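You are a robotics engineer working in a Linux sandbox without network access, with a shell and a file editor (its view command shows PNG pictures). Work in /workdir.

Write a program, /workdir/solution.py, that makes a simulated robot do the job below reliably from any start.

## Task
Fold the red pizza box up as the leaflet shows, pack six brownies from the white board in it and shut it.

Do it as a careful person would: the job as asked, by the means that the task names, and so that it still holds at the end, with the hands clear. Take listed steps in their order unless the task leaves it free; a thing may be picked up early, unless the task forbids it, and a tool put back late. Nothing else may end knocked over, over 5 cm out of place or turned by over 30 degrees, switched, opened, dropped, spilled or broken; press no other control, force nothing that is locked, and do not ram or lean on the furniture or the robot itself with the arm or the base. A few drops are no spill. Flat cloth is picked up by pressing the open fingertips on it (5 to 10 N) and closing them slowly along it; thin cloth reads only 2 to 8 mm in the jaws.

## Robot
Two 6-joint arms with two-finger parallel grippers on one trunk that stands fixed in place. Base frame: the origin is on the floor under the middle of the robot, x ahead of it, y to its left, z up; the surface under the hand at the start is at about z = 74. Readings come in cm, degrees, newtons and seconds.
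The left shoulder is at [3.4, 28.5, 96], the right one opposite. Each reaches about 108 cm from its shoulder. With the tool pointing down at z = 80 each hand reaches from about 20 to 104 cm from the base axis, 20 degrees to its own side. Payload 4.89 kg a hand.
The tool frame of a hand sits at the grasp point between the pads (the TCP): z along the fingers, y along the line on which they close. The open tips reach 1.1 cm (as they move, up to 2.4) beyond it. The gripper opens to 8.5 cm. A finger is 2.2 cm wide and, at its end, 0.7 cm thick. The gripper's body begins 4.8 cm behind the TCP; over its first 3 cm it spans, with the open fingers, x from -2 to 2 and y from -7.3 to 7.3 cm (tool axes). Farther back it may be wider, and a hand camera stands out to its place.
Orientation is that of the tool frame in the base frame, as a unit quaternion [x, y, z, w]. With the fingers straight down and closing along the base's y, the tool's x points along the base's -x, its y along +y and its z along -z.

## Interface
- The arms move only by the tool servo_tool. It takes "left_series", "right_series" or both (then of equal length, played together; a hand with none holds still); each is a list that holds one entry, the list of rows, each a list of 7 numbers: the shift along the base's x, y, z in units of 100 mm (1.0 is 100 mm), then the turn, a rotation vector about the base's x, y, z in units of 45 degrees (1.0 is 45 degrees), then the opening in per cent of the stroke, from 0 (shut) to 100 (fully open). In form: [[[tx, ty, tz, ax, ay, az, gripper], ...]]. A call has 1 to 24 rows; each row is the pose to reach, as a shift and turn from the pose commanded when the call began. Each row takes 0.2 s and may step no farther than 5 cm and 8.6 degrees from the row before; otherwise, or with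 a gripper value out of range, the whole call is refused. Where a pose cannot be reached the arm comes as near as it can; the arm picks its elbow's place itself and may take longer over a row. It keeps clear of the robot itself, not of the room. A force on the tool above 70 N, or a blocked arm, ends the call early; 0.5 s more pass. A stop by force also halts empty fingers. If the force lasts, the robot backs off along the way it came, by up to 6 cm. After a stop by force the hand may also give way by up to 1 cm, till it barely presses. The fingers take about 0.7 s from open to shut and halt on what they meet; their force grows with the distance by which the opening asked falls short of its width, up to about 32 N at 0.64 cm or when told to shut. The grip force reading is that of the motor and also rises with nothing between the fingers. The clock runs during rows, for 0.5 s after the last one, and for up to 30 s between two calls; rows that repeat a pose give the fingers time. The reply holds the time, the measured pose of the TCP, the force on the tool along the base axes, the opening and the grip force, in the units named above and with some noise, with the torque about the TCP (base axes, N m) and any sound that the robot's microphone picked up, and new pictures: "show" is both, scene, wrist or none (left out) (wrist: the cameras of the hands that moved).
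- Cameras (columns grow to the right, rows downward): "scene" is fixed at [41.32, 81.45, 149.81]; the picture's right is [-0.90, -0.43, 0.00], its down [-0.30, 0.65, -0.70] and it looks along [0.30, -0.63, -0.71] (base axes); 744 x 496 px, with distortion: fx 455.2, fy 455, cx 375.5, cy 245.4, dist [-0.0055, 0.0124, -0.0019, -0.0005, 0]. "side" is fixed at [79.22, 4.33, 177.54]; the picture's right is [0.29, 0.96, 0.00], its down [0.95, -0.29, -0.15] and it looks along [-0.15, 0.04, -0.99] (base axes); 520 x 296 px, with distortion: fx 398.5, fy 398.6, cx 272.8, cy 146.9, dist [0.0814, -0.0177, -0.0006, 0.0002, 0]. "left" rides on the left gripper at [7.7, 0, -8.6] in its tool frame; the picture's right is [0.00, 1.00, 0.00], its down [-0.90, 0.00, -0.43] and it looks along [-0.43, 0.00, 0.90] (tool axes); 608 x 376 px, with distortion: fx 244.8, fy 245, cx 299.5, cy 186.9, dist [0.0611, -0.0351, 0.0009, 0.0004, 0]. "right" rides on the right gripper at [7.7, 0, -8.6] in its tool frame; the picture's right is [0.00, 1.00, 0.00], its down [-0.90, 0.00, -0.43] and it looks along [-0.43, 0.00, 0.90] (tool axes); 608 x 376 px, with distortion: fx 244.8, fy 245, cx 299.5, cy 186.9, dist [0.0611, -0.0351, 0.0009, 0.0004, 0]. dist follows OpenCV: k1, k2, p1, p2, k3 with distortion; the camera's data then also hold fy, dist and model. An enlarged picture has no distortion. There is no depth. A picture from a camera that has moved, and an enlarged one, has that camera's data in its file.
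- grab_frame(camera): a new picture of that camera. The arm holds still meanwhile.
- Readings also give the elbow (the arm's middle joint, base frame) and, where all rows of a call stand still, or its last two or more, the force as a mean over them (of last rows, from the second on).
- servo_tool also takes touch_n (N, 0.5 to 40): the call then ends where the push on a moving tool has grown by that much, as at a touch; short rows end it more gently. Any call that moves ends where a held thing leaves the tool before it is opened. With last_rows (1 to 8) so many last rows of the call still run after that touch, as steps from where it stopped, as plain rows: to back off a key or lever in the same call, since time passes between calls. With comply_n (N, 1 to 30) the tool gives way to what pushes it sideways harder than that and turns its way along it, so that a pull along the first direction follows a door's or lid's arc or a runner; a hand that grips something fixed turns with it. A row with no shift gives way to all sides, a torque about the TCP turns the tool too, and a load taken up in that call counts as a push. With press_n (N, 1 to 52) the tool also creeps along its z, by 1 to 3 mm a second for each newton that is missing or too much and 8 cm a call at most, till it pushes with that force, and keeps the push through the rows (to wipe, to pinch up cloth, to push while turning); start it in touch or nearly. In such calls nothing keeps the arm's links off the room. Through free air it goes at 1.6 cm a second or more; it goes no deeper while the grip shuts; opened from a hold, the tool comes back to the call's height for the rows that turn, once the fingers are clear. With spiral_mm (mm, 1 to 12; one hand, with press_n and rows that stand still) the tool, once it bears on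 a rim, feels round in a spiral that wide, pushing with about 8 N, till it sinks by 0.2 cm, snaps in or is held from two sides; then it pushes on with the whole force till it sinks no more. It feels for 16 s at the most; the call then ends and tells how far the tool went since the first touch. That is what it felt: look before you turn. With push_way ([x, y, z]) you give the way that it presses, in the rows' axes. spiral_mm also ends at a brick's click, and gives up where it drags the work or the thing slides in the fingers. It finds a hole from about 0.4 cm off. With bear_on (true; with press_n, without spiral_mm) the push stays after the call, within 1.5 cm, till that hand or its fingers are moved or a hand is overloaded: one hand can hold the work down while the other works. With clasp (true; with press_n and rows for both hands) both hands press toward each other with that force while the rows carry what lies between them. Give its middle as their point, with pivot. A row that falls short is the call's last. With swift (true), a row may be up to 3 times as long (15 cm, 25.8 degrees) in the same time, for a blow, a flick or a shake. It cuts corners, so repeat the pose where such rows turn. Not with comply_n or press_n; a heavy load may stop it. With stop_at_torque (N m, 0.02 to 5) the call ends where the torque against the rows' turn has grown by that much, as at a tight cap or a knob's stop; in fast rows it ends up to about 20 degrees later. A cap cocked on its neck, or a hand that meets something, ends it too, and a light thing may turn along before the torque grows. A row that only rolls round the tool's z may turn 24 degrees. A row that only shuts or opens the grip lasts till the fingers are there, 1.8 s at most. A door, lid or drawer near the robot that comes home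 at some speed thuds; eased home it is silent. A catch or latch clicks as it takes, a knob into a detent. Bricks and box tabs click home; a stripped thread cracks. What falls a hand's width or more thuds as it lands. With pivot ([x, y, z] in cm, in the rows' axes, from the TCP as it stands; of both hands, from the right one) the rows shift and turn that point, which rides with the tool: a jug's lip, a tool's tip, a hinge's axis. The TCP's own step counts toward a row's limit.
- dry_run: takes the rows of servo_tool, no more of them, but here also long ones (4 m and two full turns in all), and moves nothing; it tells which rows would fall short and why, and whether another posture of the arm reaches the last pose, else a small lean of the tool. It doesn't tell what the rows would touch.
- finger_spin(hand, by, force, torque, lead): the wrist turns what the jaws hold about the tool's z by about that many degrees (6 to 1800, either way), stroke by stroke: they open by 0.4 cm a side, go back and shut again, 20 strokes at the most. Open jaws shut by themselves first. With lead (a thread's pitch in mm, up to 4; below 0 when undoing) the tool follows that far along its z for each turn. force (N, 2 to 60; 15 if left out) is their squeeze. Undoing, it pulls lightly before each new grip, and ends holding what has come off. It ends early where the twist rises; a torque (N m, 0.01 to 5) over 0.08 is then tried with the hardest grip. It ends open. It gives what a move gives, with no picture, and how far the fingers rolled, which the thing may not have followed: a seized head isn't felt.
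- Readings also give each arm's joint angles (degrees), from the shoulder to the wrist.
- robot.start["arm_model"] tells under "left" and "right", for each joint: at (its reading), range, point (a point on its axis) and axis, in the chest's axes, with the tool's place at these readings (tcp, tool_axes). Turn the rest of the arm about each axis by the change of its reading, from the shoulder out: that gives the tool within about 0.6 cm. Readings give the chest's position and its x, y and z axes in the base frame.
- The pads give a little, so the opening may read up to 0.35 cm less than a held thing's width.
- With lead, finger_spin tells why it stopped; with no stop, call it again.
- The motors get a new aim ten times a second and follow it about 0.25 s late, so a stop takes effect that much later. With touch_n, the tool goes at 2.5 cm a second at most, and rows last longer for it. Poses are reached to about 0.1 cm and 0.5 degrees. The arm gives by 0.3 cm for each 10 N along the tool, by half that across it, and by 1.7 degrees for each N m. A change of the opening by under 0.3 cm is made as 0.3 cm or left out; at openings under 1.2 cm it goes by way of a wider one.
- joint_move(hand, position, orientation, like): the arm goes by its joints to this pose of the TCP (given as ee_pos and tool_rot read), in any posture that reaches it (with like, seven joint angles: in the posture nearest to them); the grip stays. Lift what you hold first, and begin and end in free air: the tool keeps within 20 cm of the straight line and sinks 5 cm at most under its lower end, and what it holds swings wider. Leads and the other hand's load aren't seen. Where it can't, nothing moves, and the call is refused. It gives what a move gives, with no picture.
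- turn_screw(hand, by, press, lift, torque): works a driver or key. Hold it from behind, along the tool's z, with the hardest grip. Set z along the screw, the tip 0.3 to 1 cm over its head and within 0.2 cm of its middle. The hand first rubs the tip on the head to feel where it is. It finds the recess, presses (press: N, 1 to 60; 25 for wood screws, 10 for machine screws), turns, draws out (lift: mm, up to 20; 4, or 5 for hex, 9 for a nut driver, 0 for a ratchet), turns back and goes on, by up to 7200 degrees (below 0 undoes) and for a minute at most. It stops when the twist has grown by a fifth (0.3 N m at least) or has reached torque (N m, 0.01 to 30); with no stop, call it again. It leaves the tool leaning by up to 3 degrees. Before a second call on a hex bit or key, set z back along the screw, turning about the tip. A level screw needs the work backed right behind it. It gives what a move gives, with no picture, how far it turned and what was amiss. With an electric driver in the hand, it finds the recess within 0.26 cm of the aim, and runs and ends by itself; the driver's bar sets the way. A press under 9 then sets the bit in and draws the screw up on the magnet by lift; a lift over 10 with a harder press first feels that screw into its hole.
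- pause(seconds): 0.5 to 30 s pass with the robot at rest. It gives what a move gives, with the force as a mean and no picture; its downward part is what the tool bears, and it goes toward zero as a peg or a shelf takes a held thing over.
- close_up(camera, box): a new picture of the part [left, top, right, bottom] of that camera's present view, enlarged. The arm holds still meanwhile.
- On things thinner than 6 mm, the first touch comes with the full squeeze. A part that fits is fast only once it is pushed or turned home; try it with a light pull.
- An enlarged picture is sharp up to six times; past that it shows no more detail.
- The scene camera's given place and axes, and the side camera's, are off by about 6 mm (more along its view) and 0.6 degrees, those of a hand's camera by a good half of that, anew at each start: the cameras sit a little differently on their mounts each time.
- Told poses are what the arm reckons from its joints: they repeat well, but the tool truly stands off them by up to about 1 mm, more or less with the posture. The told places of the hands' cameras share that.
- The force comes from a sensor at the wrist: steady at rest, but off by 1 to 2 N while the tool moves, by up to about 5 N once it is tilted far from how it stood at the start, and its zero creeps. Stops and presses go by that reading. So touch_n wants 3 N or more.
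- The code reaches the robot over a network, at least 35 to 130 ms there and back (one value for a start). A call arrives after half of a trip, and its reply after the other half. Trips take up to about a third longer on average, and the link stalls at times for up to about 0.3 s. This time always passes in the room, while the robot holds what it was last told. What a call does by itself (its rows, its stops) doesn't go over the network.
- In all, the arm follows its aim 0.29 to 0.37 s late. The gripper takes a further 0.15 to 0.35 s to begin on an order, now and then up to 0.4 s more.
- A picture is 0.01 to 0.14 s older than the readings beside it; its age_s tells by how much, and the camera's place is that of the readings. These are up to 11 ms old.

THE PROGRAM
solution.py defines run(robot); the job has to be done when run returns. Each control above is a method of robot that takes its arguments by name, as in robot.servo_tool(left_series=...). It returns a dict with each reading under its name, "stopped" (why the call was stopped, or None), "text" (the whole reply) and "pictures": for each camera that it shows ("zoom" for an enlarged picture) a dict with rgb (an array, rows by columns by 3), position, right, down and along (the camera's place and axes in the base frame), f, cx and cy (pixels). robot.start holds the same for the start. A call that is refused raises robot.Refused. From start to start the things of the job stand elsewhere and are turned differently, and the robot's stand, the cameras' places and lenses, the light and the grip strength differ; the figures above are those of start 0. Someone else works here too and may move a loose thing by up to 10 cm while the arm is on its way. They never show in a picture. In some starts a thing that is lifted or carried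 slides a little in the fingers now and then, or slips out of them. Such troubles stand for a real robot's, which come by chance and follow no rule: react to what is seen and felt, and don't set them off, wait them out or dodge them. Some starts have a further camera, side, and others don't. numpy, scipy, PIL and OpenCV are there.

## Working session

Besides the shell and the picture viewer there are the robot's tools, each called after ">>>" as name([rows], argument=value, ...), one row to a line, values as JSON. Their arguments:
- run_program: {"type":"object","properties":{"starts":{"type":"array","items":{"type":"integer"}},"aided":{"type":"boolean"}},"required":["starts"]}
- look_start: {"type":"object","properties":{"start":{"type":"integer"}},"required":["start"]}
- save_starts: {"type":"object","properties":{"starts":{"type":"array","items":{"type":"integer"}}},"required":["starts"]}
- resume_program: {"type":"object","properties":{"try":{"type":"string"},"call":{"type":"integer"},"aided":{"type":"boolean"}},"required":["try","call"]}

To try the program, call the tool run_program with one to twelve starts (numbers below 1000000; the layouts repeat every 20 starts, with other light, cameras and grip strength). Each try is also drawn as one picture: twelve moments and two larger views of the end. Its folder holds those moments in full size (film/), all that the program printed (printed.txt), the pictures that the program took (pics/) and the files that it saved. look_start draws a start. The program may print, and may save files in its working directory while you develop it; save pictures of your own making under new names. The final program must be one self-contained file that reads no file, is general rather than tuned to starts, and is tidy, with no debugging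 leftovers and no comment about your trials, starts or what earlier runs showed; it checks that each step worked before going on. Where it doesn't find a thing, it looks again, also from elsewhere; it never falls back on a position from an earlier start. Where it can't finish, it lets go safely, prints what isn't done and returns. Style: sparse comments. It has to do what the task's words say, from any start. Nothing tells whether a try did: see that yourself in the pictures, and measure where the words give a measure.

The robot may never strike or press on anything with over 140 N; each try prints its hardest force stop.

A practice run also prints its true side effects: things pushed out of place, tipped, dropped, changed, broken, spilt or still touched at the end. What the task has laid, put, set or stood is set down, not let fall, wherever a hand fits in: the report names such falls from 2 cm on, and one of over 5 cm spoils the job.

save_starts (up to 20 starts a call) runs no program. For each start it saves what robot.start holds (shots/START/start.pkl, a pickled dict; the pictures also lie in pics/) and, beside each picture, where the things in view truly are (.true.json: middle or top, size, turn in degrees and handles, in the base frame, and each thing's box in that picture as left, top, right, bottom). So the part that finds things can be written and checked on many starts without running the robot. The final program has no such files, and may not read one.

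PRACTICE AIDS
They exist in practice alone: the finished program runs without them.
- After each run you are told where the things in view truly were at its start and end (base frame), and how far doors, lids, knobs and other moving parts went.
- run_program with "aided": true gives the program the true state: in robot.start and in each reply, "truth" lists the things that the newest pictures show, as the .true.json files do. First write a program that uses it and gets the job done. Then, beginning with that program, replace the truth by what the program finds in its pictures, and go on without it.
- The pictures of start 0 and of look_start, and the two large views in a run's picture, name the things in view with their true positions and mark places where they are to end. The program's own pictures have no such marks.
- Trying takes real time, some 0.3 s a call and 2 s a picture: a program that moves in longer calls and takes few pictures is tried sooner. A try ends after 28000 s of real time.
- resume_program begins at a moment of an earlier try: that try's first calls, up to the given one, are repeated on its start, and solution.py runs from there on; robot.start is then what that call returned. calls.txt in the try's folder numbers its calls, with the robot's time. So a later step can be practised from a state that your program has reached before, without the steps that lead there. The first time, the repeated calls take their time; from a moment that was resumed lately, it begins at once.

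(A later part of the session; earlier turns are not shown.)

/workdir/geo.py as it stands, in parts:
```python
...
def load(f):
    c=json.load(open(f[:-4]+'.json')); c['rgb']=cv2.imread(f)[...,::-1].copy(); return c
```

```bash
cd /workdir; cut -c1-200 runs/033_start111/log.txt; for s in 11; do echo == $s; sed -n '/raised/,$p' runs/033_start$s/log.txt | cut -c1-200; done; for s in 31 51 71 91; do echo == $s; grep -E "pressed|pinched" runs/033_start$s/log.txt | cut -c1-170 | head -6;  tail -n 22 runs/033_start$s/log.txt | grep -vE "^[0-9]+ (lid down|down)" | cut -c1-170; done
```

```text
    box [62.8 26.2 74. ] -4.64
    {'name': 'brownie', 'centre': [57.7, -6.6, 76.2], 'size': [4.5, 4.5, 2.5], 'yaw': 88.0, 'tilt': 0, 'foot_top_z': [75.0, 77.5]}
3 at r tip=[ -2.44 -33.12   1.54] F=[-0.3 -0.2 -0.7] op=5.04 gf=0.2 oF=[-1.  0. -0.] 
5 grip 4.56 r tip=[ -2.44 -33.12   1.47] F=[-0.1 -0.4 -0.6] op=4.51 gf=0.0 oF=[-0. -0.  0.] 
8 lifted r tip=[ -2.42 -33.09   4.43] F=[-0.1 -0.5 -0.6] op=4.51 gf=0.0 oF=[-0. -0. -0.] 
    [-0.18, -0.37, -0.56] [-0.08, -0.33, -0.61]
    [1] lifted:  [([62.8, 26.2, 74.1], -5.0, 0)]
    [([57.7, -6.6, 76.2], 88.0)]
13 at r tip=[ -1.78 -41.08   1.46] F=[-0.5 -0.4 -0.6] op=5.04 gf=0.0 oF=[-0.  0.  0.] 
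15 grip 4.5 r tip=[ -1.77 -41.08   1.49] F=[-0.2 -0.7 -0.7] op=4.51 gf=0.0 oF=[-0.  0.  0.] 
18 lifted r tip=[ -1.81 -41.07   4.43] F=[ 0.4 -0.7 -0.4] op=4.51 gf=0.0 oF=[ 0. -0.  0.] 
    [-0.2, -0.54, -0.71] [0.28, -0.63, -0.35]
    [2] lifted:  [([62.8, 26.2, 74.1], -5.0, 0)]
    [([57.7, -14.6, 76.2], 85.0)]
23 at r tip=[  5.54 -32.3    1.46] F=[-0.3 -0.4 -1. ] op=5.04 gf=0.1 oF=[-0.  0. -0.] 
25 grip 4.45 r tip=[  5.54 -32.32   1.47] F=[-0.6 -0.4 -1.3] op=4.44 gf=0.1 oF=[-0.  0.  0.] 
28 lifted r tip=[  5.5  -32.34   4.5 ] F=[-1.1 -0.7 -1.7] op=4.49 gf=0.8 oF=[0. 0. 0.] 
    [-0.45, -0.41, -1.25] [-1.06, -0.58, -1.55]
    [3] lifted:  [([62.8, 26.2, 74.1], -5.0, 0)]
    [([65.6, -6.5, 79.2], 93.0)]
33 at r tip=[  6.22 -40.34   1.47] F=[-0.1  0.1 -0.5] op=5.04 gf=0.1 oF=[-0. -0.  0.] 
35 grip 4.4 r tip=[  6.2  -40.31   1.45] F=[-0.   0.2 -0.4] op=4.49 gf=0.3 oF=[-0.  0.  0.] 
38 lifted r tip=[  6.18 -40.33   4.46] F=[ 0.3 -0.2 -1.4] op=4.49 gf=0.7 oF=[-0. -0.  0.] 
    [-0.11, 0.07, -0.48] [0.27, -0.27, -1.3]
    [4] lifted:  [([62.8, 26.2, 74.1], -5.0, 0)]
    [([65.7, -14.5, 79.2], 96.0)]
42 at r tip=[ 14.17 -39.63   1.46] F=[ 0.  -0.3 -0.3] op=4.96 gf=0.1 oF=[-0. -0. -0.] 
44 grip 4.35 r tip=[ 14.15 -39.62   1.47] F=[-0.5 -0.5  0.2] op=4.39 gf=1.4 oF=[-0. -0.  0.] 
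47 lifted r tip=[ 14.13 -39.64   4.45] F=[ 0.8 -0.  -0.9] op=4.39 gf=1.0 oF=[-0. -0.  0.] 
    [-0.45, -0.63, -0.02] [0.68, -0.24, -0.92]
    [5] lifted:  [([62.8, 26.2, 74.1], -5.0, 0)]
    [([73.7, -14.4, 79.0], 86.0)]
52 at r tip=[ 13.5  -31.59   1.46] F=[-0.7 -0.3 -0.4] op=4.99 gf=0.0 oF=[-0. -0.  0.] 
54 grip 4.28 r tip=[ 13.5  -31.59   1.51] F=[-0.8 -0.5  0.4] op=4.24 gf=1.0 oF=[-0. -0.  0.] 
57 lifted r tip=[ 13.48 -31.6    4.51] F=[-0.4 -0.3 -0.2] op=4.2 gf=0.9 oF=[-0. -0.  0.] 
    [-0.81, -0.46, 0.33] [-0.45, -0.25, -0.29]
    [6] lifted:  [([62.8, 26.2, 74.1], -5.0, 0)]
    [([73.6, -6.4, 79.3], 94.0)]
== 11
    [3] raised: LB=91 RB=91 IN=29 TOP=7 FW=45 LS=72 RS=71 [([63.2, 26.3, 74.1], -5.0, 0)]
    box [63.2 26.3 74. ] -4.89
127 roll r tip=[-3.49 -7.19  7.12] F=[-1.6 -0.3 10.3] op=0.0 gf=22.7 oF=[-2.  3. 31.] 
131 taken l tip=[ 5.14 -6.23  6.85] F=[-2.4  4.6 15.6] op=0.0 gf=23.1 oF=[-2. -1.  1.] 
137 roll l tip=[ 5.26 -6.95  4.76] F=[-8.3 15.  47. ] op=0.0 gf=22.7 oF=[ 1. -3. -1.] 
142 pinched r tip=[-4.99 -9.86  2.6 ] F=[0.8 0.1 0.5] op=2.71 gf=26.9 oF=[-0. -0. -0.] 
144 pinched r tip=[-5.01 -9.84  2.55] F=[ 0.3 -0.1 -0.4] op=1.15 gf=22.5 oF=[-0.  0.  0.] 
146 bearing r tip=[-4.99 -9.92  2.42] F=[-4.9 -8.3 25.2] op=0.92 gf=27.7 oF=[-0.  0.  0.] 
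148 touch l tip=[ 5.96 -9.69  5.32] F=[-0.4 -0.   1.2] op=0.0 gf=24.4 oF=[-4. -7. 24.] stopped in row 4 (left hand): the force on the tool changed 
150 pressed l tip=[ 5.99 -9.56  4.86] F=[-15.2   2.6  51.2] op=0.0 gf=22.7 oF=[-2. -6. 25.]  heard: click, click
152 pressed l tip=[ 6.02 -9.57  4.86] F=[-13.6   2.5  45.4] op=0.0 gf=23.3 oF=[-2. -6. 26.] 
    [4] dragged: LF=90 TOP=93 FW=89 IN=86 RB=91 LS=90 RF=90 [([60.6, 15.6, 74.2], 0.0, 0)]
    box [60.6 15.6 74. ] 0.46
170 bear r tip=[-0.05 18.04  0.79] F=[-2.7  3.9 37.7] op=3.17 gf=6.2 oF=[0. 0. 1.] 
172 table l tip=[-15.07  22.52  -0.14] F=[0.7 0.2 0.8] op=0.0 gf=24.4 oF=[-2.  4. 38.] 
174 edge l tip=[-13.32  22.51  -0.16] F=[-15.    1.2   3.3] op=0.0 gf=24.4 oF=[ 2.  2. 37.] 
177 risen l tip=[-12.4   22.56   1.6 ] F=[-15.8   4.5   2.8] op=0.0 gf=24.2 oF=[ 3. -0. 37.] 
    felt -1.05 -0.78
183 peak l tip=[-8.81 22.44  2.65] F=[-5.  -1.1 -0.3] op=0.0 gf=24.0 oF=[ 3. -0. 37.] 
190 table l tip=[15.   22.41 -0.11] F=[1.1 0.4 2.3] op=0.0 gf=24.8 oF=[ 2. -1. 37.] stopped in row 6 (left hand): the force on the tool changed 
192 edge l tip=[14.11 22.58  0.07] F=[15.6  1.3  1. ] op=0.0 gf=23.4 oF=[-3. -3. 37.] 
195 risen l tip=[13.26 22.61  2.04] F=[13.6  2.9  2. ] op=0.0 gf=24.3 oF=[-5. -3. 38.] 
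    felt 0.07 -0.01
201 peak l tip=[ 7.49 22.53  1.1 ] F=[ 4.5 -0.7  4.2] op=0.0 gf=24.4 oF=[-2. -1. 36.] 
213 table l tip=[-0.02 40.15 -0.05] F=[0.2 0.3 2. ] op=0.0 gf=23.7 oF=[-3. -2. 37.] stopped in row 6 (left hand): the force on the tool changed 
215 edge l tip=[ 0.03 38.36 -0.04] F=[-1.4 15.7  1. ] op=0.0 gf=24.1 oF=[-3. -3. 37.] 
218 risen l tip=[ 0.01 37.49  2.08] F=[-2.6 15.7  5.9] op=0.0 gf=24.1 oF=[-3. -4. 38.] 
    felt -0.79 -0.85
224 peak l tip=[ 0.   31.41  0.55] F=[0.7 1.4 5.1] op=0.0 gf=24.2 oF=[-3. -3. 37.] 
    [5] wings: lid flap=100 LB=91 RB=91 RW=92 LW=53 LS=90 [([60.6, 15.3, 74.2], -1.0, 0)]
    box [60.6 15.3 74. ] -0.82
238 bear r tip=[-0.01  2.96  0.91] F=[ 0.2  4.6 18.9] op=2.92 gf=0.0 oF=[0. 0. 1.] 
240 flap held l tip=[-0.06 34.07  1.42] F=[ 0.1 -4.3  0.7] op=0.29 gf=27.7 oF=[ 0.  5. 19.] 
246 lid lifted l tip=[-0.07 21.66 21.18] F=[ 4.4 -1.5 -3.8] op=0.29 gf=27.7 oF=[-2.  3. 20.] 
254 behind l tip=[-0.04 32.    1.39] F=[ 0.1  0.2 -0.2] op=0.0 gf=26.3 oF=[-1.  1. 19.] 
257 lid up l tip=[-0.03 10.01 15.34] F=[-0.5  1.1 -0.3] op=0.0 gf=23.1 oF=[-1. -1. 19.] 
271 bear r tip=[-10.26   4.33   4.58] F=[-2.   0.4 12.3] op=0.0 gf=22.7 oF=[-0. -0. -1.] 
    [6] ramp: lid flap=91 LS=90 LB=91 RW=92 LW=53 BW=32 LF=90 [([60.6, 15.0, 74.1], -1.0, 0)]
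274 lid over l tip=[-0.04  6.65 14.56] F=[-0.1  1.7  0.6] op=0.0 gf=23.1 oF=[-3. -1. 12.] 
    [7] lid over: LID=20 LS=92 LW=53 LB=91 lid flap=91 RW=92 BW=90 RB=91 [([60.6, 14.5, 74.1], -1.0, 0)]
276 lid down l tip=[ 0.    4.52 13.3 ] F=[-0.3  0.7 -0.3] op=0.0 gf=26.6 oF=[0. 0. 0.] 
    [8] lid down: LID=18 LB=91 lid flap=91 RW=92 LW=49 LS=92 BW=79 RB=90 [([60.6, 8.7, 74.2], -2.0, 0)]
278 lid down l tip=[ 0.01  3.1  12.03] F=[-0.1  1.1  0.9] op=0.0 gf=26.5 oF=[-0.  0.  1.] 
    [9] lid down: LID=18 LB=91 RW=92 LW=49 lid flap=91 LS=92 BW=86 RB=90 [([60.6, 8.7, 74.1], -2.0, 0)]
280 lid down l tip=[-0.    1.98 10.64] F=[-0.7  1.4  1.6] op=0.0 gf=22.8 oF=[0. 1. 1.] 
    [10] lid down: LID=24 LB=91 BW=90 RW=92 LW=49 LS=92 lid flap=91 RB=90 [([60.6, 8.7, 74.1], -2.0, 0)]
281 lid down l tip=[0.05 1.1  9.1 ] F=[-0.6  1.3  2.8] op=0.0 gf=23.6 oF=[-0.  1.  1.] 
    [11] lid down: LID=39 LB=91 BW=90 RW=92 LW=49 LS=92 RB=90 lid flap=91 [([60.6, 8.6, 74.1], -2.0, 0)]
287 down l tip=[0.04 0.55 7.86] F=[-1.9  2.3  6.9] op=0.0 gf=22.9 oF=[-2. -1.  1.] 
    [12] down: TOP=92 LID=51 IN=87 FW=89 lid flap=91 BW=91 LF=90 RF=90 [([60.6, 8.5, 74.1], -1.0, 0)]
289 flap in r tip=[ 0.02 -9.61  6.27] F=[-1.2 -2.5 -0.7] op=0.0 gf=25.8 oF=[-2.  4.  9.] 
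    [13] flap in: LID=50 TOP=92 lid flap=118 IN=87 BW=91 FW=89 LF=90 RF=90 [([60.6, 8.5, 74.1], -1.0, 0)]
290 down l tip=[0.07 0.65 7.93] F=[-0.3  1.7  2.9] op=0.0 gf=23.1 oF=[-1. -2.  0.] stopped in row 2 (left hand): the force on the tool changed 
    [14] down: LID=49 TOP=92 lid flap=117 IN=87 BW=91 FW=89 LF=90 RF=90 [([60.6, 8.4, 74.1], 0.0, 0)]
295 pressed l tip=[0.08 0.54 7.26] F=[-1.1  2.2 10.9] op=0.0 gf=23.0 oF=[-2. -3.  0.] 
    [15] pressed: TOP=92 IN=87 FW=89 LID=55 BW=91 LF=90 RF=90 lid flap=103 [([60.6, 8.3, 74.1], 0.0, 0)]
306 lid free l tip=[-0.02  0.54  9.79] F=[-0.6  0.5  0.2] op=0.0 gf=26.6 oF=[-1. -1.  1.] 
    [16] lid free: LID=43 TOP=92 IN=87 FW=89 LF=90 RF=90 BW=86 RW=92 [([60.6, 8.3, 74.1], 0.0, 0)]
    [17] lid free: lid flap=100 TOP=92 LID=28 FW=89 IN=87 RW=92 LF=90 RF=90 [([60.6, 8.3, 74.1], 0.0, 0)]
    [18] lid free: lid flap=100 TOP=92 LID=28 FW=89 IN=87 RW=92 LF=90 RF=90 [([60.6, 8.3, 74.1], 0.0, 0)]
== 31
116 pinched r tip=[ -0.   -15.73   2.67] F=[ 0.3 -2.   0.6] op=0.27 gf=20.6 oF=[-1.  4. 29.] 
142 pinched r tip=[-4.98 -9.82  2.47] F=[ 1.4  0.3 -0.1] op=2.2 gf=21.5 oF=[-1. -1.  0.] 
145 pinched r tip=[-5.   -9.85  2.47] F=[ 0.5 -0.1 -0.4] op=1.1 gf=15.7 oF=[-0. -1.  0.] 
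151 pressed l tip=[ 5.99 -9.62  5.13] F=[-15.4   2.   51.2] op=0.0 gf=15.5 oF=[-1. -5. 25.]  heard: click, click
152 pressed l tip=[ 6.02 -9.62  5.13] F=[-12.6   3.3  46.3] op=0.0 gf=15.6 oF=[-2. -6. 24.] 
148 touch l tip=[ 5.97 -9.68  5.57] F=[-0.6 -0.4  0.9] op=0.0 gf=21.3 oF=[-3. -6. 25.] stopped in row 4 (left hand): the force on the tool changed 
151 pressed l tip=[ 5.99 -9.62  5.13] F=[-15.4   2.   51.2] op=0.0 gf=15.5 oF=[-1. -5. 25.]  heard: click, click
152 pressed l tip=[ 6.02 -9.62  5.13] F=[-12.6   3.3  46.3] op=0.0 gf=15.6 oF=[-2. -6. 24.] 
    [4] dragged: LF=90 TOP=93 FW=89 IN=86 RB=92 LS=90 RF=90 [([60.9, 15.6, 74.2], 0.0, 0)]
    box [60.9 15.6 74. ] -0.46
173 bear r tip=[-0.16 18.05  0.74] F=[-0.2  6.3 37.2] op=3.12 gf=5.6 oF=[-0. -0. -0.] 
176 table l tip=[-15.14  22.54  -0.18] F=[-0.7  0.3  0.3] op=0.0 gf=20.7 oF=[ 1.  7. 37.] 
178 edge l tip=[-13.63  22.5   -0.16] F=[-14.    2.5   4.5] op=0.0 gf=20.8 oF=[ 1.  4. 36.] 
180 risen l tip=[-12.58  22.52   1.6 ] F=[-15.    3.6   0.1] op=0.0 gf=21.1 oF=[ 5.  1. 36.] 
    felt -0.87 -0.45
187 peak l tip=[-9.05 22.41  2.6 ] F=[-6.8  0.9 -1.9] op=0.0 gf=20.8 oF=[ 3.  1. 38.] 
194 table l tip=[14.96 22.47  0.13] F=[0.4 0.3 1.7] op=0.0 gf=20.7 oF=[ 3.  1. 38.] stopped in row 6 (left hand): the force on the tool changed 
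196 edge l tip=[13.77 22.55  0.3 ] F=[14.3  1.5  1.2] op=0.0 gf=21.0 oF=[-1. -0. 40.] 
199 risen l tip=[12.82 22.57  2.37] F=[13.6  1.9  2.8] op=0.0 gf=20.8 oF=[-1.  0. 39.] 
    felt -0.13 -0.32
205 peak l tip=[ 7.32 22.57  1.13] F=[3.3 0.4 5. ] op=0.0 gf=21.3 oF=[-0.  0. 39.] 
218 table l tip=[ 0.05 40.17  0.11] F=[0.2 0.1 1.4] op=0.0 gf=21.5 oF=[-1. -0. 40.] stopped in row 6 (left hand): the force on the tool changed 
220 edge l tip=[ 0.1  38.01  0.39] F=[-1.4  2.3  6.2] op=0.0 gf=20.7 oF=[-1. -1. 39.] 
221 edge l tip=[ 0.1  36.81  0.38] F=[-1.3  4.9  6.9] op=0.0 gf=16.1 oF=[-1. -1. 39.] 
223 edge l tip=[ 0.1  35.77  0.38] F=[-0.4  5.   7.7] op=0.0 gf=16.1 oF=[-0. -2. 39.] 
    FAILED flap slipped
    [5] failed: LB=92 RB=92 RW=94 LW=54 LS=90 [([61.0, 15.4, 74.2], 0.0, 0)]
== 51
114 pinched r tip=[ -0.02 -15.64   2.71] F=[-2.1 -1.7  0.6] op=0.29 gf=25.2 oF=[-1.  3. 30.] 
140 pinched r tip=[-5.01 -9.43  2.62] F=[-0.5 -0.4 -0.1] op=2.45 gf=14.8 oF=[-1. -1. -0.] stopped in row 12 (left hand): the held thing left the tool; the commanded pose 
142 pinched r tip=[-5.05 -9.51  2.63] F=[-1.7 -1.1  3.2] op=2.2 gf=6.2 oF=[-0. -1. -1.] 
148 pressed l tip=[ 5.98 -9.59  5.15] F=[-11.3   1.   38.3] op=0.0 gf=21.5 oF=[ 2. -5. 23.]  heard: click, click
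150 pressed l tip=[ 6.   -9.58  5.08] F=[-12.6   0.   45.1] op=0.0 gf=20.6 oF=[ 2. -4. 23.] 
221 peak l tip=[ 0.02 33.35  2.62] F=[-0.7  3.3 -0.4] op=0.0 gf=24.9 oF=[-2. -2. 38.] 
    [5] wings: lid flap=62 LB=91 RB=91 RW=93 LW=52 LS=90 [([61.0, 15.8, 74.2], 0.0, 0)]
    box [61.  15.8 74. ] 0.0
231 bear r tip=[-0.02  2.88  0.86] F=[ 1.8  5.  21.2] op=2.95 gf=0.2 oF=[-1. -1. -1.] 
234 flap held l tip=[ 0.01 34.75  1.4 ] F=[ 1.3 -3.9  2.6] op=0.29 gf=25.8 oF=[-0.  3. 20.] 
239 lid lifted l tip=[-0.06 22.16 21.69] F=[-0.8  1.  -0.5] op=0.32 gf=25.9 oF=[ 0.  2. 20.] 
247 behind l tip=[-0.07 32.01  1.39] F=[-1.4 -1.  -1.9] op=0.0 gf=24.8 oF=[ 0.  1. 20.] 
251 lid up l tip=[-0.03 10.12 15.35] F=[-0.7  0.2 -1.7] op=0.0 gf=21.0 oF=[ 0. -0. 19.] 
264 bear r tip=[-10.26   4.48   4.47] F=[-3.8  1.8 12.3] op=0.0 gf=20.4 oF=[-1. -2. -2.] 
    [6] ramp: lid flap=62 LS=90 LB=91 LID=-1 RW=93 LW=52 BW=32 LF=90 [([60.9, 15.7, 74.1], 0.0, 0)]
268 lid over l tip=[ 0.02  6.7  14.53] F=[-0.9  0.2 -1.3] op=0.0 gf=20.7 oF=[-0. -0.  0.] 
    [7] lid over: LID=4 LB=91 lid flap=62 RW=93 LW=52 BW=76 LS=92 RB=91 [([61.3, 8.3, 74.2], 0.0, 0)]
    [8] lid down: LID=5 LB=91 RW=93 lid flap=62 LW=52 BW=83 LS=92 RB=91 [([61.3, 8.3, 74.2], 1.0, 0)]
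    [9] lid down: LID=7 LB=91 RW=93 LW=52 lid flap=70 BW=88 LS=92 RB=91 [([61.3, 8.3, 74.1], 0.0, 0)]
    [10] lid down: LID=14 LB=91 RW=93 BW=91 LW=52 lid flap=86 LS=92 RB=91 [([61.3, 8.3, 74.1], 0.0, 0)]
    [11] lid down: LID=15 LB=95 RW=93 BW=91 LW=52 lid flap=87 LS=92 RB=95 [([61.4, 8.3, 74.1], 1.0, 0)]
    FAILED wing
    [12] failed: LID=15 LB=95 RW=93 BW=91 LW=52 lid flap=86 LS=92 RB=95 [([61.4, 8.3, 74.1], 1.0, 0)]
== 71
113 pinched r tip=[  0.02 -15.62   2.6 ] F=[-0.1 -4.6  2.2] op=0.28 gf=24.0 oF=[-2.  5. 30.] 
139 pinched r tip=[-4.98 -9.85  2.55] F=[ 0.8 -0.1  1.9] op=2.31 gf=21.7 oF=[-1.  1. -0.] 
141 pinched r tip=[-4.94 -9.83  2.52] F=[-0.4  0.3  0.3] op=1.19 gf=23.2 oF=[-0.  0.  0.] 
147 pressed l tip=[ 6.03 -9.6   4.98] F=[-15.1   3.8  50.3] op=0.0 gf=19.9 oF=[ 0. -6. 24.]  heard: click, click
148 pressed l tip=[ 6.05 -9.59  4.98] F=[-12.6   1.9  46. ] op=0.0 gf=19.9 oF=[-0. -6. 24.] 
290 pressed l tip=[0.04 0.54 7.45] F=[-3.2  2.2 11.1] op=0.0 gf=19.7 oF=[ 2. -3.  1.] 
270 lid over l tip=[-0.02  6.69 14.53] F=[-1.4  1.5 -0.7] op=0.0 gf=24.4 oF=[2. 0. 2.] 
    [7] lid over: LID=7 LB=91 lid flap=53 LW=95 RW=93 LS=90 BW=77 RB=91 [([61.0, 8.4, 74.1], -1.0, 0)]
    [8] lid down: LID=6 LB=91 LW=95 RW=93 lid flap=53 LS=90 BW=86 RB=91 [([61.0, 8.4, 74.1], 0.0, 0)]
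    [9] lid down: LID=9 LB=91 LW=95 RW=93 LS=90 lid flap=55 BW=90 RB=91 [([61.0, 8.3, 74.1], 0.0, 0)]
    [10] lid down: LID=20 LB=91 LW=95 RW=93 BW=91 LS=90 RB=91 lid flap=54 [([61.0, 8.2, 74.1], 1.0, 0)]
    [11] lid down: LID=36 LB=91 BW=91 LW=95 RW=93 RB=91 LS=90 lid flap=54 [([61.0, 8.2, 74.1], 1.0, 0)]
    [12] down: TOP=92 LID=51 IN=87 FW=89 BW=91 lid flap=54 LF=90 RF=90 [([61.0, 8.2, 74.1], 1.0, 0)]
284 flap in r tip=[ 0.06 -9.71  6.44] F=[ 1.  -5.7  3.9] op=0.0 gf=24.4 oF=[-1.  5.  6.] 
    [13] flap in: LID=49 TOP=92 BW=90 IN=87 FW=89 lid flap=59 LW=95 LF=90 [([61.0, 8.2, 74.1], 1.0, 0)]
    [14] down: LID=49 TOP=92 BW=90 IN=87 FW=89 lid flap=57 LW=95 LF=90 [([61.0, 8.2, 74.1], 1.0, 0)]
290 pressed l tip=[0.04 0.54 7.45] F=[-3.2  2.2 11.1] op=0.0 gf=19.7 oF=[ 2. -3.  1.] 
    [15] pressed: TOP=92 IN=87 FW=89 LID=57 BW=90 LF=90 RF=90 lid flap=69 [([61.0, 8.4, 74.1], 0.0, 0)]
302 lid free l tip=[-0.07  0.55  9.97] F=[-0.3  0.2 -1.1] op=0.0 gf=24.1 oF=[ 1. -0.  2.] 
    [16] lid free: TOP=92 IN=87 FW=89 LID=57 LF=90 RF=90 lid flap=68 BW=89 [([61.1, 8.6, 74.1], 0.0, 0)]
    [17] lid free: lid flap=54 LID=39 TOP=92 LW=95 RW=93 FW=89 IN=87 LF=90 [([61.1, 8.2, 74.1], 1.0, 0)]
    [18] lid free: lid flap=54 LID=39 TOP=92 LW=95 RW=93 FW=89 IN=87 LF=90 [([61.1, 8.2, 74.1], 1.0, 0)]
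== 91
116 pinched r tip=[  0.   -15.69   2.72] F=[-1.1 -0.8  0.8] op=0.28 gf=24.5 oF=[ 0.  6. 31.] 
145 pinched r tip=[-4.99 -9.87  2.63] F=[-0.1 -0.2 -1. ] op=1.12 gf=25.3 oF=[1. 2. 1.] 
148 pinched r tip=[-4.97 -9.89  2.58] F=[ 0.2  0.3 -1.4] op=0.93 gf=18.7 oF=[-0.  0.  1.] 
154 pressed l tip=[ 6.02 -9.47  4.93] F=[-14.1   5.6  51.3] op=0.0 gf=19.8 oF=[-2. -6. 24.]  heard: click, click
156 pressed l tip=[ 6.04 -9.47  4.94] F=[-13.4   3.9  45.1] op=0.0 gf=19.6 oF=[-2. -5. 24.] 
296 pressed l tip=[0.12 0.68 7.63] F=[ 0.6  2.9 10. ] op=0.0 gf=20.4 oF=[ 0. -1.  2.] 
275 lid over l tip=[ 0.03  6.62 14.54] F=[1.5 2.9 1.1] op=0.0 gf=24.0 oF=[ 1. -0. -3.] 
    [7] lid over: LID=5 LB=92 lid flap=76 RW=92 LW=66 LS=92 BW=78 RB=92 [([61.0, 8.3, 74.1], 1.0, 0)]
    [8] lid down: LID=6 LB=92 lid flap=76 RW=92 LW=66 LS=92 BW=86 RB=92 [([61.0, 8.3, 74.1], 1.0, 0)]
    [9] lid down: LID=9 LB=92 RW=92 LW=66 lid flap=76 LS=92 BW=91 RB=92 [([61.0, 8.3, 74.1], 1.0, 0)]
    [10] lid down: LID=20 LB=92 BW=91 RW=92 LW=66 LS=92 RB=92 lid flap=76 [([61.0, 8.2, 74.1], 1.0, 0)]
    [11] lid down: LID=36 LB=92 BW=91 RW=92 LW=66 RB=92 LS=92 lid flap=76 [([61.0, 8.2, 74.1], 1.0, 0)]
    [12] down: TOP=91 LID=48 IN=88 FW=89 BW=91 lid flap=76 LF=90 RF=90 [([61.0, 8.2, 74.1], 1.0, 0)]
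289 flap in r tip=[-0.05 -9.66  6.44] F=[ 1.6 -2.4 -0.4] op=0.0 gf=23.9 oF=[-2.  8. 12.] 
    [13] flap in: LID=46 TOP=91 IN=88 BW=91 lid flap=97 FW=89 LF=90 LB=95 [([61.0, 8.2, 74.1], 1.0, 0)]
    [14] down: LID=45 TOP=91 IN=88 BW=91 FW=89 lid flap=92 LF=90 LB=98 [([61.0, 8.2, 74.1], 1.0, 0)]
296 pressed l tip=[0.12 0.68 7.63] F=[ 0.6  2.9 10. ] op=0.0 gf=20.4 oF=[ 0. -1.  2.] 
    [15] pressed: TOP=91 IN=88 FW=89 LID=51 BW=91 LF=90 RF=90 lid flap=103 [([61.0, 8.1, 74.1], 1.0, 0)]
307 lid free l tip=[-0.    0.6  10.08] F=[ 0.   0.5 -0.3] op=0.0 gf=24.1 oF=[0. 0. 2.] 
    [16] lid free: TOP=91 IN=88 LID=49 FW=89 LF=90 RF=90 BW=90 lid flap=98 [([61.0, 8.4, 74.1], 1.0, 0)]
    [17] lid free: lid flap=76 LID=33 TOP=91 RW=92 LW=52 FW=89 IN=88 LF=90 [([61.0, 8.1, 74.1], 1.0, 0)]
    [18] lid free: lid flap=76 LID=33 TOP=91 RW=92 LW=52 FW=89 IN=88 LF=90 [([61.0, 8.1, 74.1], 1.0, 0)]
```

```bash
cd /workdir
python3 - <<'E'
import pickle,numpy as np
np.set_printoptions(precision=2,suppress=True,linewidth=200)
P=pickle.load(open('poses.pkl','rb')); print(type(P), list(P.items())[:1] if isinstance(P,dict) else P[:1])
s=pickle.load(open('shots/11/start.pkl','rb'))
print(s.keys()); 
import pprint; pprint.pprint(s['arm_model'],width=200)
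for n in range(20):
    s=pickle.load(open(f'shots/{n}/start.pkl','rb')); print(n,s['chest position'],s['left_ee_pos'],s['right_ee_pos'],list(s['pictures']))
E
```

```text
<class 'dict'> [(0, ([67.1, 21.3], -16.899689435193082, [{'name': 'brownie', 'centre': [74.1, -17.9, 76.2], 'size': [4.5, 4.5, 2.5], 'yaw': 95.0, 'tilt': 0, 'foot_top_z': [75.0, 77.5], 'box': [169, 207, 194, 230]}, {'name': 'brownie', 'centre': [66.2, -19.2, 76.2], 'size': [4.5, 4.5, 2.5], 'yaw': 105.0, 'tilt': 0, 'foot_top_z': [75.0, 77.5], 'box': [155, 177, 181, 201]}, {'name': 'brownie', 'centre': [72.7, -10.0, 76.2], 'size': [4.5, 4.5, 2.5], 'yaw': 103.0, 'tilt': 0, 'foot_top_z': [75.0, 77.5], 'box': [199, 191, 224, 216]}, {'name': 'brownie', 'centre': [58.3, -20.6, 76.2], 'size': [4.5, 4.5, 2.5], 'yaw': 94.0, 'tilt': 0, 'foot_top_z': [75.0, 77.5], 'box': [144, 149, 168, 173]}, {'name': 'brownie', 'centre': [64.8, -11.4, 76.2], 'size': [4.5, 4.5, 2.5], 'yaw': 102.0, 'tilt': 0, 'foot_top_z': [75.0, 77.5], 'box': [186, 163, 210, 187]}, {'name': 'brownie', 'centre': [56.9, -12.7, 76.2], 'size': [4.5, 4.5, 2.5], 'yaw': 97.0, 'tilt': 0, 'foot_top_z': [75.0, 77.5], 'box': [173, 135, 196, 159]}]))]
dict_keys(['stopped', 'text', 'time', 'left_ee_pos', 'left_tool_rot', 'left_force', 'left_torque', 'left_opening', 'left_finger_force', 'left_joint angles', 'left_elbow', 'right_ee_pos', 'right_tool_rot', 'right_force', 'right_torque', 'right_opening', 'right_finger_force', 'right_joint angles', 'right_elbow', 'chest position', 'chest axes', 'pictures', 'arm_model'])
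{'left': {'at': [9.67, 0.63, 0.0, 99.04, 99.62, 90.1, 9.61],
          'axis': [[0.0, 0.0, -1.0], [0.1679, 0.9858, 0.0], [0.0, 0.0, 0.0], [0.1679, 0.9858, 0.0], [-0.1679, -0.9858, 0.0], [0.9858, -0.1679, -0.001], [0.0007, -0.002, 1.0]],
          'point': [[6.0, 42.0, 0.0], [3.68, 28.4, 0.0], [3.68, 28.4, 0.0], [6.35, 41.23, 42.5], [44.44, 34.74, 35.91], [42.31, 22.22, 35.91], [52.16, 20.56, 25.9]],
          'range': [[-170.0, 170.0], [-95.0, 112.0], [0.0, 0.0], [2.0, 164.0], [-66.0, 273.0], [-170.0, 170.0], [-175.0, 175.0]],
          'slides': [False, False, False, False, False, False, False],
          'tcp': [52.15, 20.59, 11.7],
          'tool_axes': [[-1.0, 0.001, 0.0007], [0.001, 1.0, 0.002], [-0.0007, 0.002, -1.0]]},
 'right': {'at': [-2.64, 8.15, 0.0, 92.87, 101.02, 90.02, -2.63],
           'axis': [[0.0, 0.0, 1.0], [0.0461, 0.9989, 0.0], [0.0, 0.0, 0.0], [0.0461, 0.9989, 0.0], [-0.0461, -0.9989, 0.0], [-0.9989, 0.0461, 0.0], [0.0, -0.0003, -1.0]],
           'point': [[6.0, -42.0, 0.0], [6.64, -28.21, 0.0], [6.64, -28.21, 0.0], [12.05, -41.58, 42.07], [50.49, -43.35, 34.58], [51.07, -30.66, 34.58], [61.06, -31.13, 24.58]],
           'range': [[-170.0, 170.0], [-95.0, 112.0], [0.0, 0.0], [2.0, 164.0], [-66.0, 273.0], [-170.0, 170.0], [-175.0, 175.0]],
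           'slides': [False, False, False, False, False, False, False],
           'tcp': [61.06, -31.13, 10.38],
           'tool_axes': [[-1.0, 0.0001, 0.0], [0.0001, 1.0, -0.0003], [0.0, -0.0003, -1.0]]}}
0 [-0.0, -0.0, 96.01] [57.24, 18.41, 98.82] [52.66, -19.38, 102.84] ['scene', 'right', 'left', 'side']
1 [0.0, 0.02, 96.0] [69.13, 36.19, 105.57] [53.87, -15.41, 103.56] ['scene', 'right', 'left', 'side']
2 [0.01, -0.01, 96.01] [54.24, 14.17, 97.96] [53.26, -34.87, 103.65] ['scene', 'right', 'left', 'side']
3 [0.01, 0.01, 96.0] [66.61, 19.23, 98.4] [62.73, -46.8, 101.03] ['scene', 'right', 'left', 'side']
4 [0.01, -0.01, 95.99] [54.24, 14.09, 105.82] [53.38, -28.26, 100.45] ['scene', 'right', 'left', 'side']
5 [-0.01, -0.02, 95.99] [55.49, 8.07, 97.67] [53.46, -40.33, 98.96] ['scene', 'right', 'left', 'side']
6 [0.0, -0.01, 96.01] [53.47, 16.92, 105.43] [68.96, -37.27, 97.3] ['scene', 'right', 'left', 'side']
7 [-0.01, -0.02, 96.01] [60.57, 15.82, 104.64] [65.92, -34.57, 103.37] ['scene', 'right', 'left', 'side']
8 [-0.0, -0.01, 95.98] [61.95, 25.71, 102.41] [63.43, -27.92, 106.55] ['scene', 'right', 'left', 'side']
9 [-0.0, -0.01, 96.02] [53.38, 17.0, 103.61] [53.98, -35.92, 105.28] ['scene', 'right', 'left', 'side']
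10 [-0.01, 0.01, 96.0] [56.14, 24.74, 105.3] [61.06, -26.01, 106.54] ['scene', 'right', 'left', 'side']
11 [0.0, 0.01, 95.99] [52.15, 20.61, 107.71] [61.08, -31.1, 106.38] ['scene', 'right', 'left', 'side']
12 [0.0, -0.01, 95.99] [65.44, 15.33, 98.21] [54.19, -28.98, 98.13] ['scene', 'right', 'left', 'side']
13 [-0.01, 0.01, 95.98] [64.25, 7.46, 100.41] [49.19, -34.21, 107.85] ['scene', 'right', 'left', 'side']
14 [0.01, 0.0, 96.0] [66.88, 26.13, 98.9] [52.41, -27.76, 101.09] ['scene', 'right', 'left', 'side']
15 [-0.01, -0.0, 96.0] [64.48, 26.11, 103.87] [68.46, -34.53, 105.33] ['scene', 'right', 'left', 'side']
16 [-0.0, -0.01, 96.01] [52.01, 21.04, 106.91] [55.0, -32.57, 99.13] ['scene', 'right', 'left', 'side']
17 [0.01, 0.0, 96.0] [53.24, 17.51, 99.86] [56.4, -38.02, 107.13] ['scene', 'right', 'left', 'side']
18 [-0.0, -0.02, 95.99] [73.5, 32.65, 97.3] [68.35, -18.86, 102.08] ['scene', 'right', 'left', 'side']
19 [0.0, -0.01, 96.02] [72.52, 33.64, 100.78] [58.67, -30.66, 103.84] ['scene', 'right', 'left', 'side']
```

```bash
cd /workdir; ls; cat b.sh show.sh; cat src/core.py
```

```text
__pycache__
b.sh
geo.py
mont.py
pics
poses.pkl
runs
shots
show.sh
solution.py
src
start0
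v
#!/bin/bash
cd /workdir; cat src/core.py $(ls src/see.py 2>/dev/null) src/fold.py $(ls src/fold2.py 2>/dev/null) src/dev.py src/$1.py > solution.py; python3 -m py_compile solution.py; date
#!/bin/bash
cd /workdir; d=${D:-$(ls -d runs/*/ | tail -1)}; date; echo $d; cut -c1-220 $d/log.txt; ls $d/s*.jpg >/dev/null 2>&1 && python3 mont.py v/a.png ${1:-5} ${2:-0.5} $d/s*.jpg
import cv2
import numpy as np
from scipy.optimize import least_squares
from scipy.spatial.transform import Rotation

X, Y, Z = np.eye(3)
HANDS = ('left', 'right')
STROKE = 8.5
PAD = 0.68          # thickness of a finger's end
CARD = 0.3


class Failed(Exception):
    pass


def turn(axis, degrees):
    axis = np.asarray(axis, float)
    return Rotation.from_rotvec(axis / np.linalg.norm(axis) * degrees, degrees=True)


def cosd(a):
    return np.cos(np.radians(a))


def sind(a):
    return np.sin(np.radians(a))


def upright(closing, toward=None, lean=0.0):
    """Fingers down, closing along a level direction, the hand leaning toward another."""
    q = Rotation.from_matrix(np.column_stack([np.cross(closing, -Z), closing, -Z]))
    return turn(np.cross(Z, toward), lean) * q if lean else q


def tip_reach(opening):
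    """How far the fingertips stand beyond the TCP."""
    return np.sqrt(5.7 ** 2 - (opening / 2 - 0.55) ** 2) - 3.28


def pose(point, q, opening=0.0, side=0.0):
    """The pose that puts the fingertips' end, `side` cm along the closing line, at a point."""
    return np.asarray(point) - q.apply([0, side, tip_reach(opening)]), q, opening


def steps(start, end, step=4.5, angle=8.2):
    (p0, q0, _), (p1, q1, opening) = start, end
    swing = (q1 * q0.inv()).as_rotvec(degrees=True)
    n = int(max(np.linalg.norm(p1 - p0) / step, np.linalg.norm(swing) / angle)) + 1
    return [(p0 + (p1 - p0) * k / n, Rotation.from_rotvec(swing * k / n, degrees=True) * q0, opening)
            for k in range(1, n + 1)]


class Arms:
    """Absolute poses (position, rotation, opening) on top of the robot's relative rows."""

    def __init__(self, robot):
        self.robot, self.reading = robot, robot.start
        self.aim = {h: (*self.unloaded(h), min(self.opening(h), STROKE)) for h in HANDS}
        self.unsure = set(HANDS)

    def measured(self, hand):
        return (np.array(self.reading[hand + '_ee_pos'], float),
                Rotation.from_quat(self.reading[hand + '_tool_rot']))

    def unloaded(self, hand):
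        """The pose that the arm is told: the measured one less what it gives under its load."""
        (p, q), force = self.measured(hand), self.force(hand)
        if np.linalg.norm(force) < 4:
            return p, q
        along = q.apply(Z)
        twist = Rotation.from_rotvec(-1.7 * np.array(self.reading[hand + '_torque']), degrees=True)
        return p - 0.015 * (force + (force @ along) * along), twist * q

    def opening(self, hand):
        return self.reading[hand + '_opening']

    def force(self, hand):
        return np.array(self.reading[hand + '_force'], float)

    def tip(self, hand, side=0.0):
        p, q = self.measured(hand)
        return p + q.apply([0, side, tip_reach(self.aim[hand][2])])

    def route(self, hand, poses, step=4.5):
        rows, last = [], self.aim[hand]
        for target in poses:
            rows += steps(last, target, step)
            last = target
        return rows

    def play(self, paths, **options):
        """Runs the rows; returns why they were stopped, if they were."""
        count = max(len(rows) for rows in paths.values())
        for first in range(0, count, 24):
            series, ends = {}, {}
            for hand, rows in paths.items():
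                part = [rows[min(k, len(rows) - 1)] for k in range(first, min(first + 24, count))]
                p0, q0, _ = self.aim[hand]
                series[hand + '_series'] = [[
                    [*map(float, (p - p0) / 10), *map(float, (q * q0.inv()).as_rotvec(degrees=True) / 45),
                     float(np.clip(opening / STROKE * 100, 0, 100))] for p, q, opening in part]]
                ends[hand] = part[-1]
            self.reading = self.robot.servo_tool(**series, **options)
            stopped = self.reading['stopped']
            self.aim.update(ends)
            if stopped or 'press_n' in options:
                self.unsure.update(HANDS if stopped else ends)
            for hand in list(self.unsure):
                self.aim[hand] = (*self.unloaded(hand), self.aim[hand][2])
                if np.linalg.norm(self.force(hand)) < 4:
                    self.unsure.remove(hand)
            if stopped:
                return stopped
        return None

    def move(self, hand, *poses, step=4.5, **options):
        return self.play({hand: self.route(hand, poses, step)}, **options)

    def shifted(self, hand, by):
        p, q, opening = self.aim[hand]
        return p + by, q, opening

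    def wait(self, seconds):
        self.reading = self.robot.pause(seconds=seconds)


class Frame:
    """The box: origin under the middle of its floor, u across it, v toward the lid."""

    def __init__(self, x, y, yaw, z):
        self.origin, self.yaw = np.array([x, y, z], float), yaw
        self.u, self.v = turn(Z, yaw).apply([X, Y])

    def at(self, u, v, z=0.0):
        return self.origin + u * self.u + v * self.v + z * Z

    def local(self, point):
        return (np.asarray(point) - self.origin) @ np.column_stack([self.u, self.v, Z])
```

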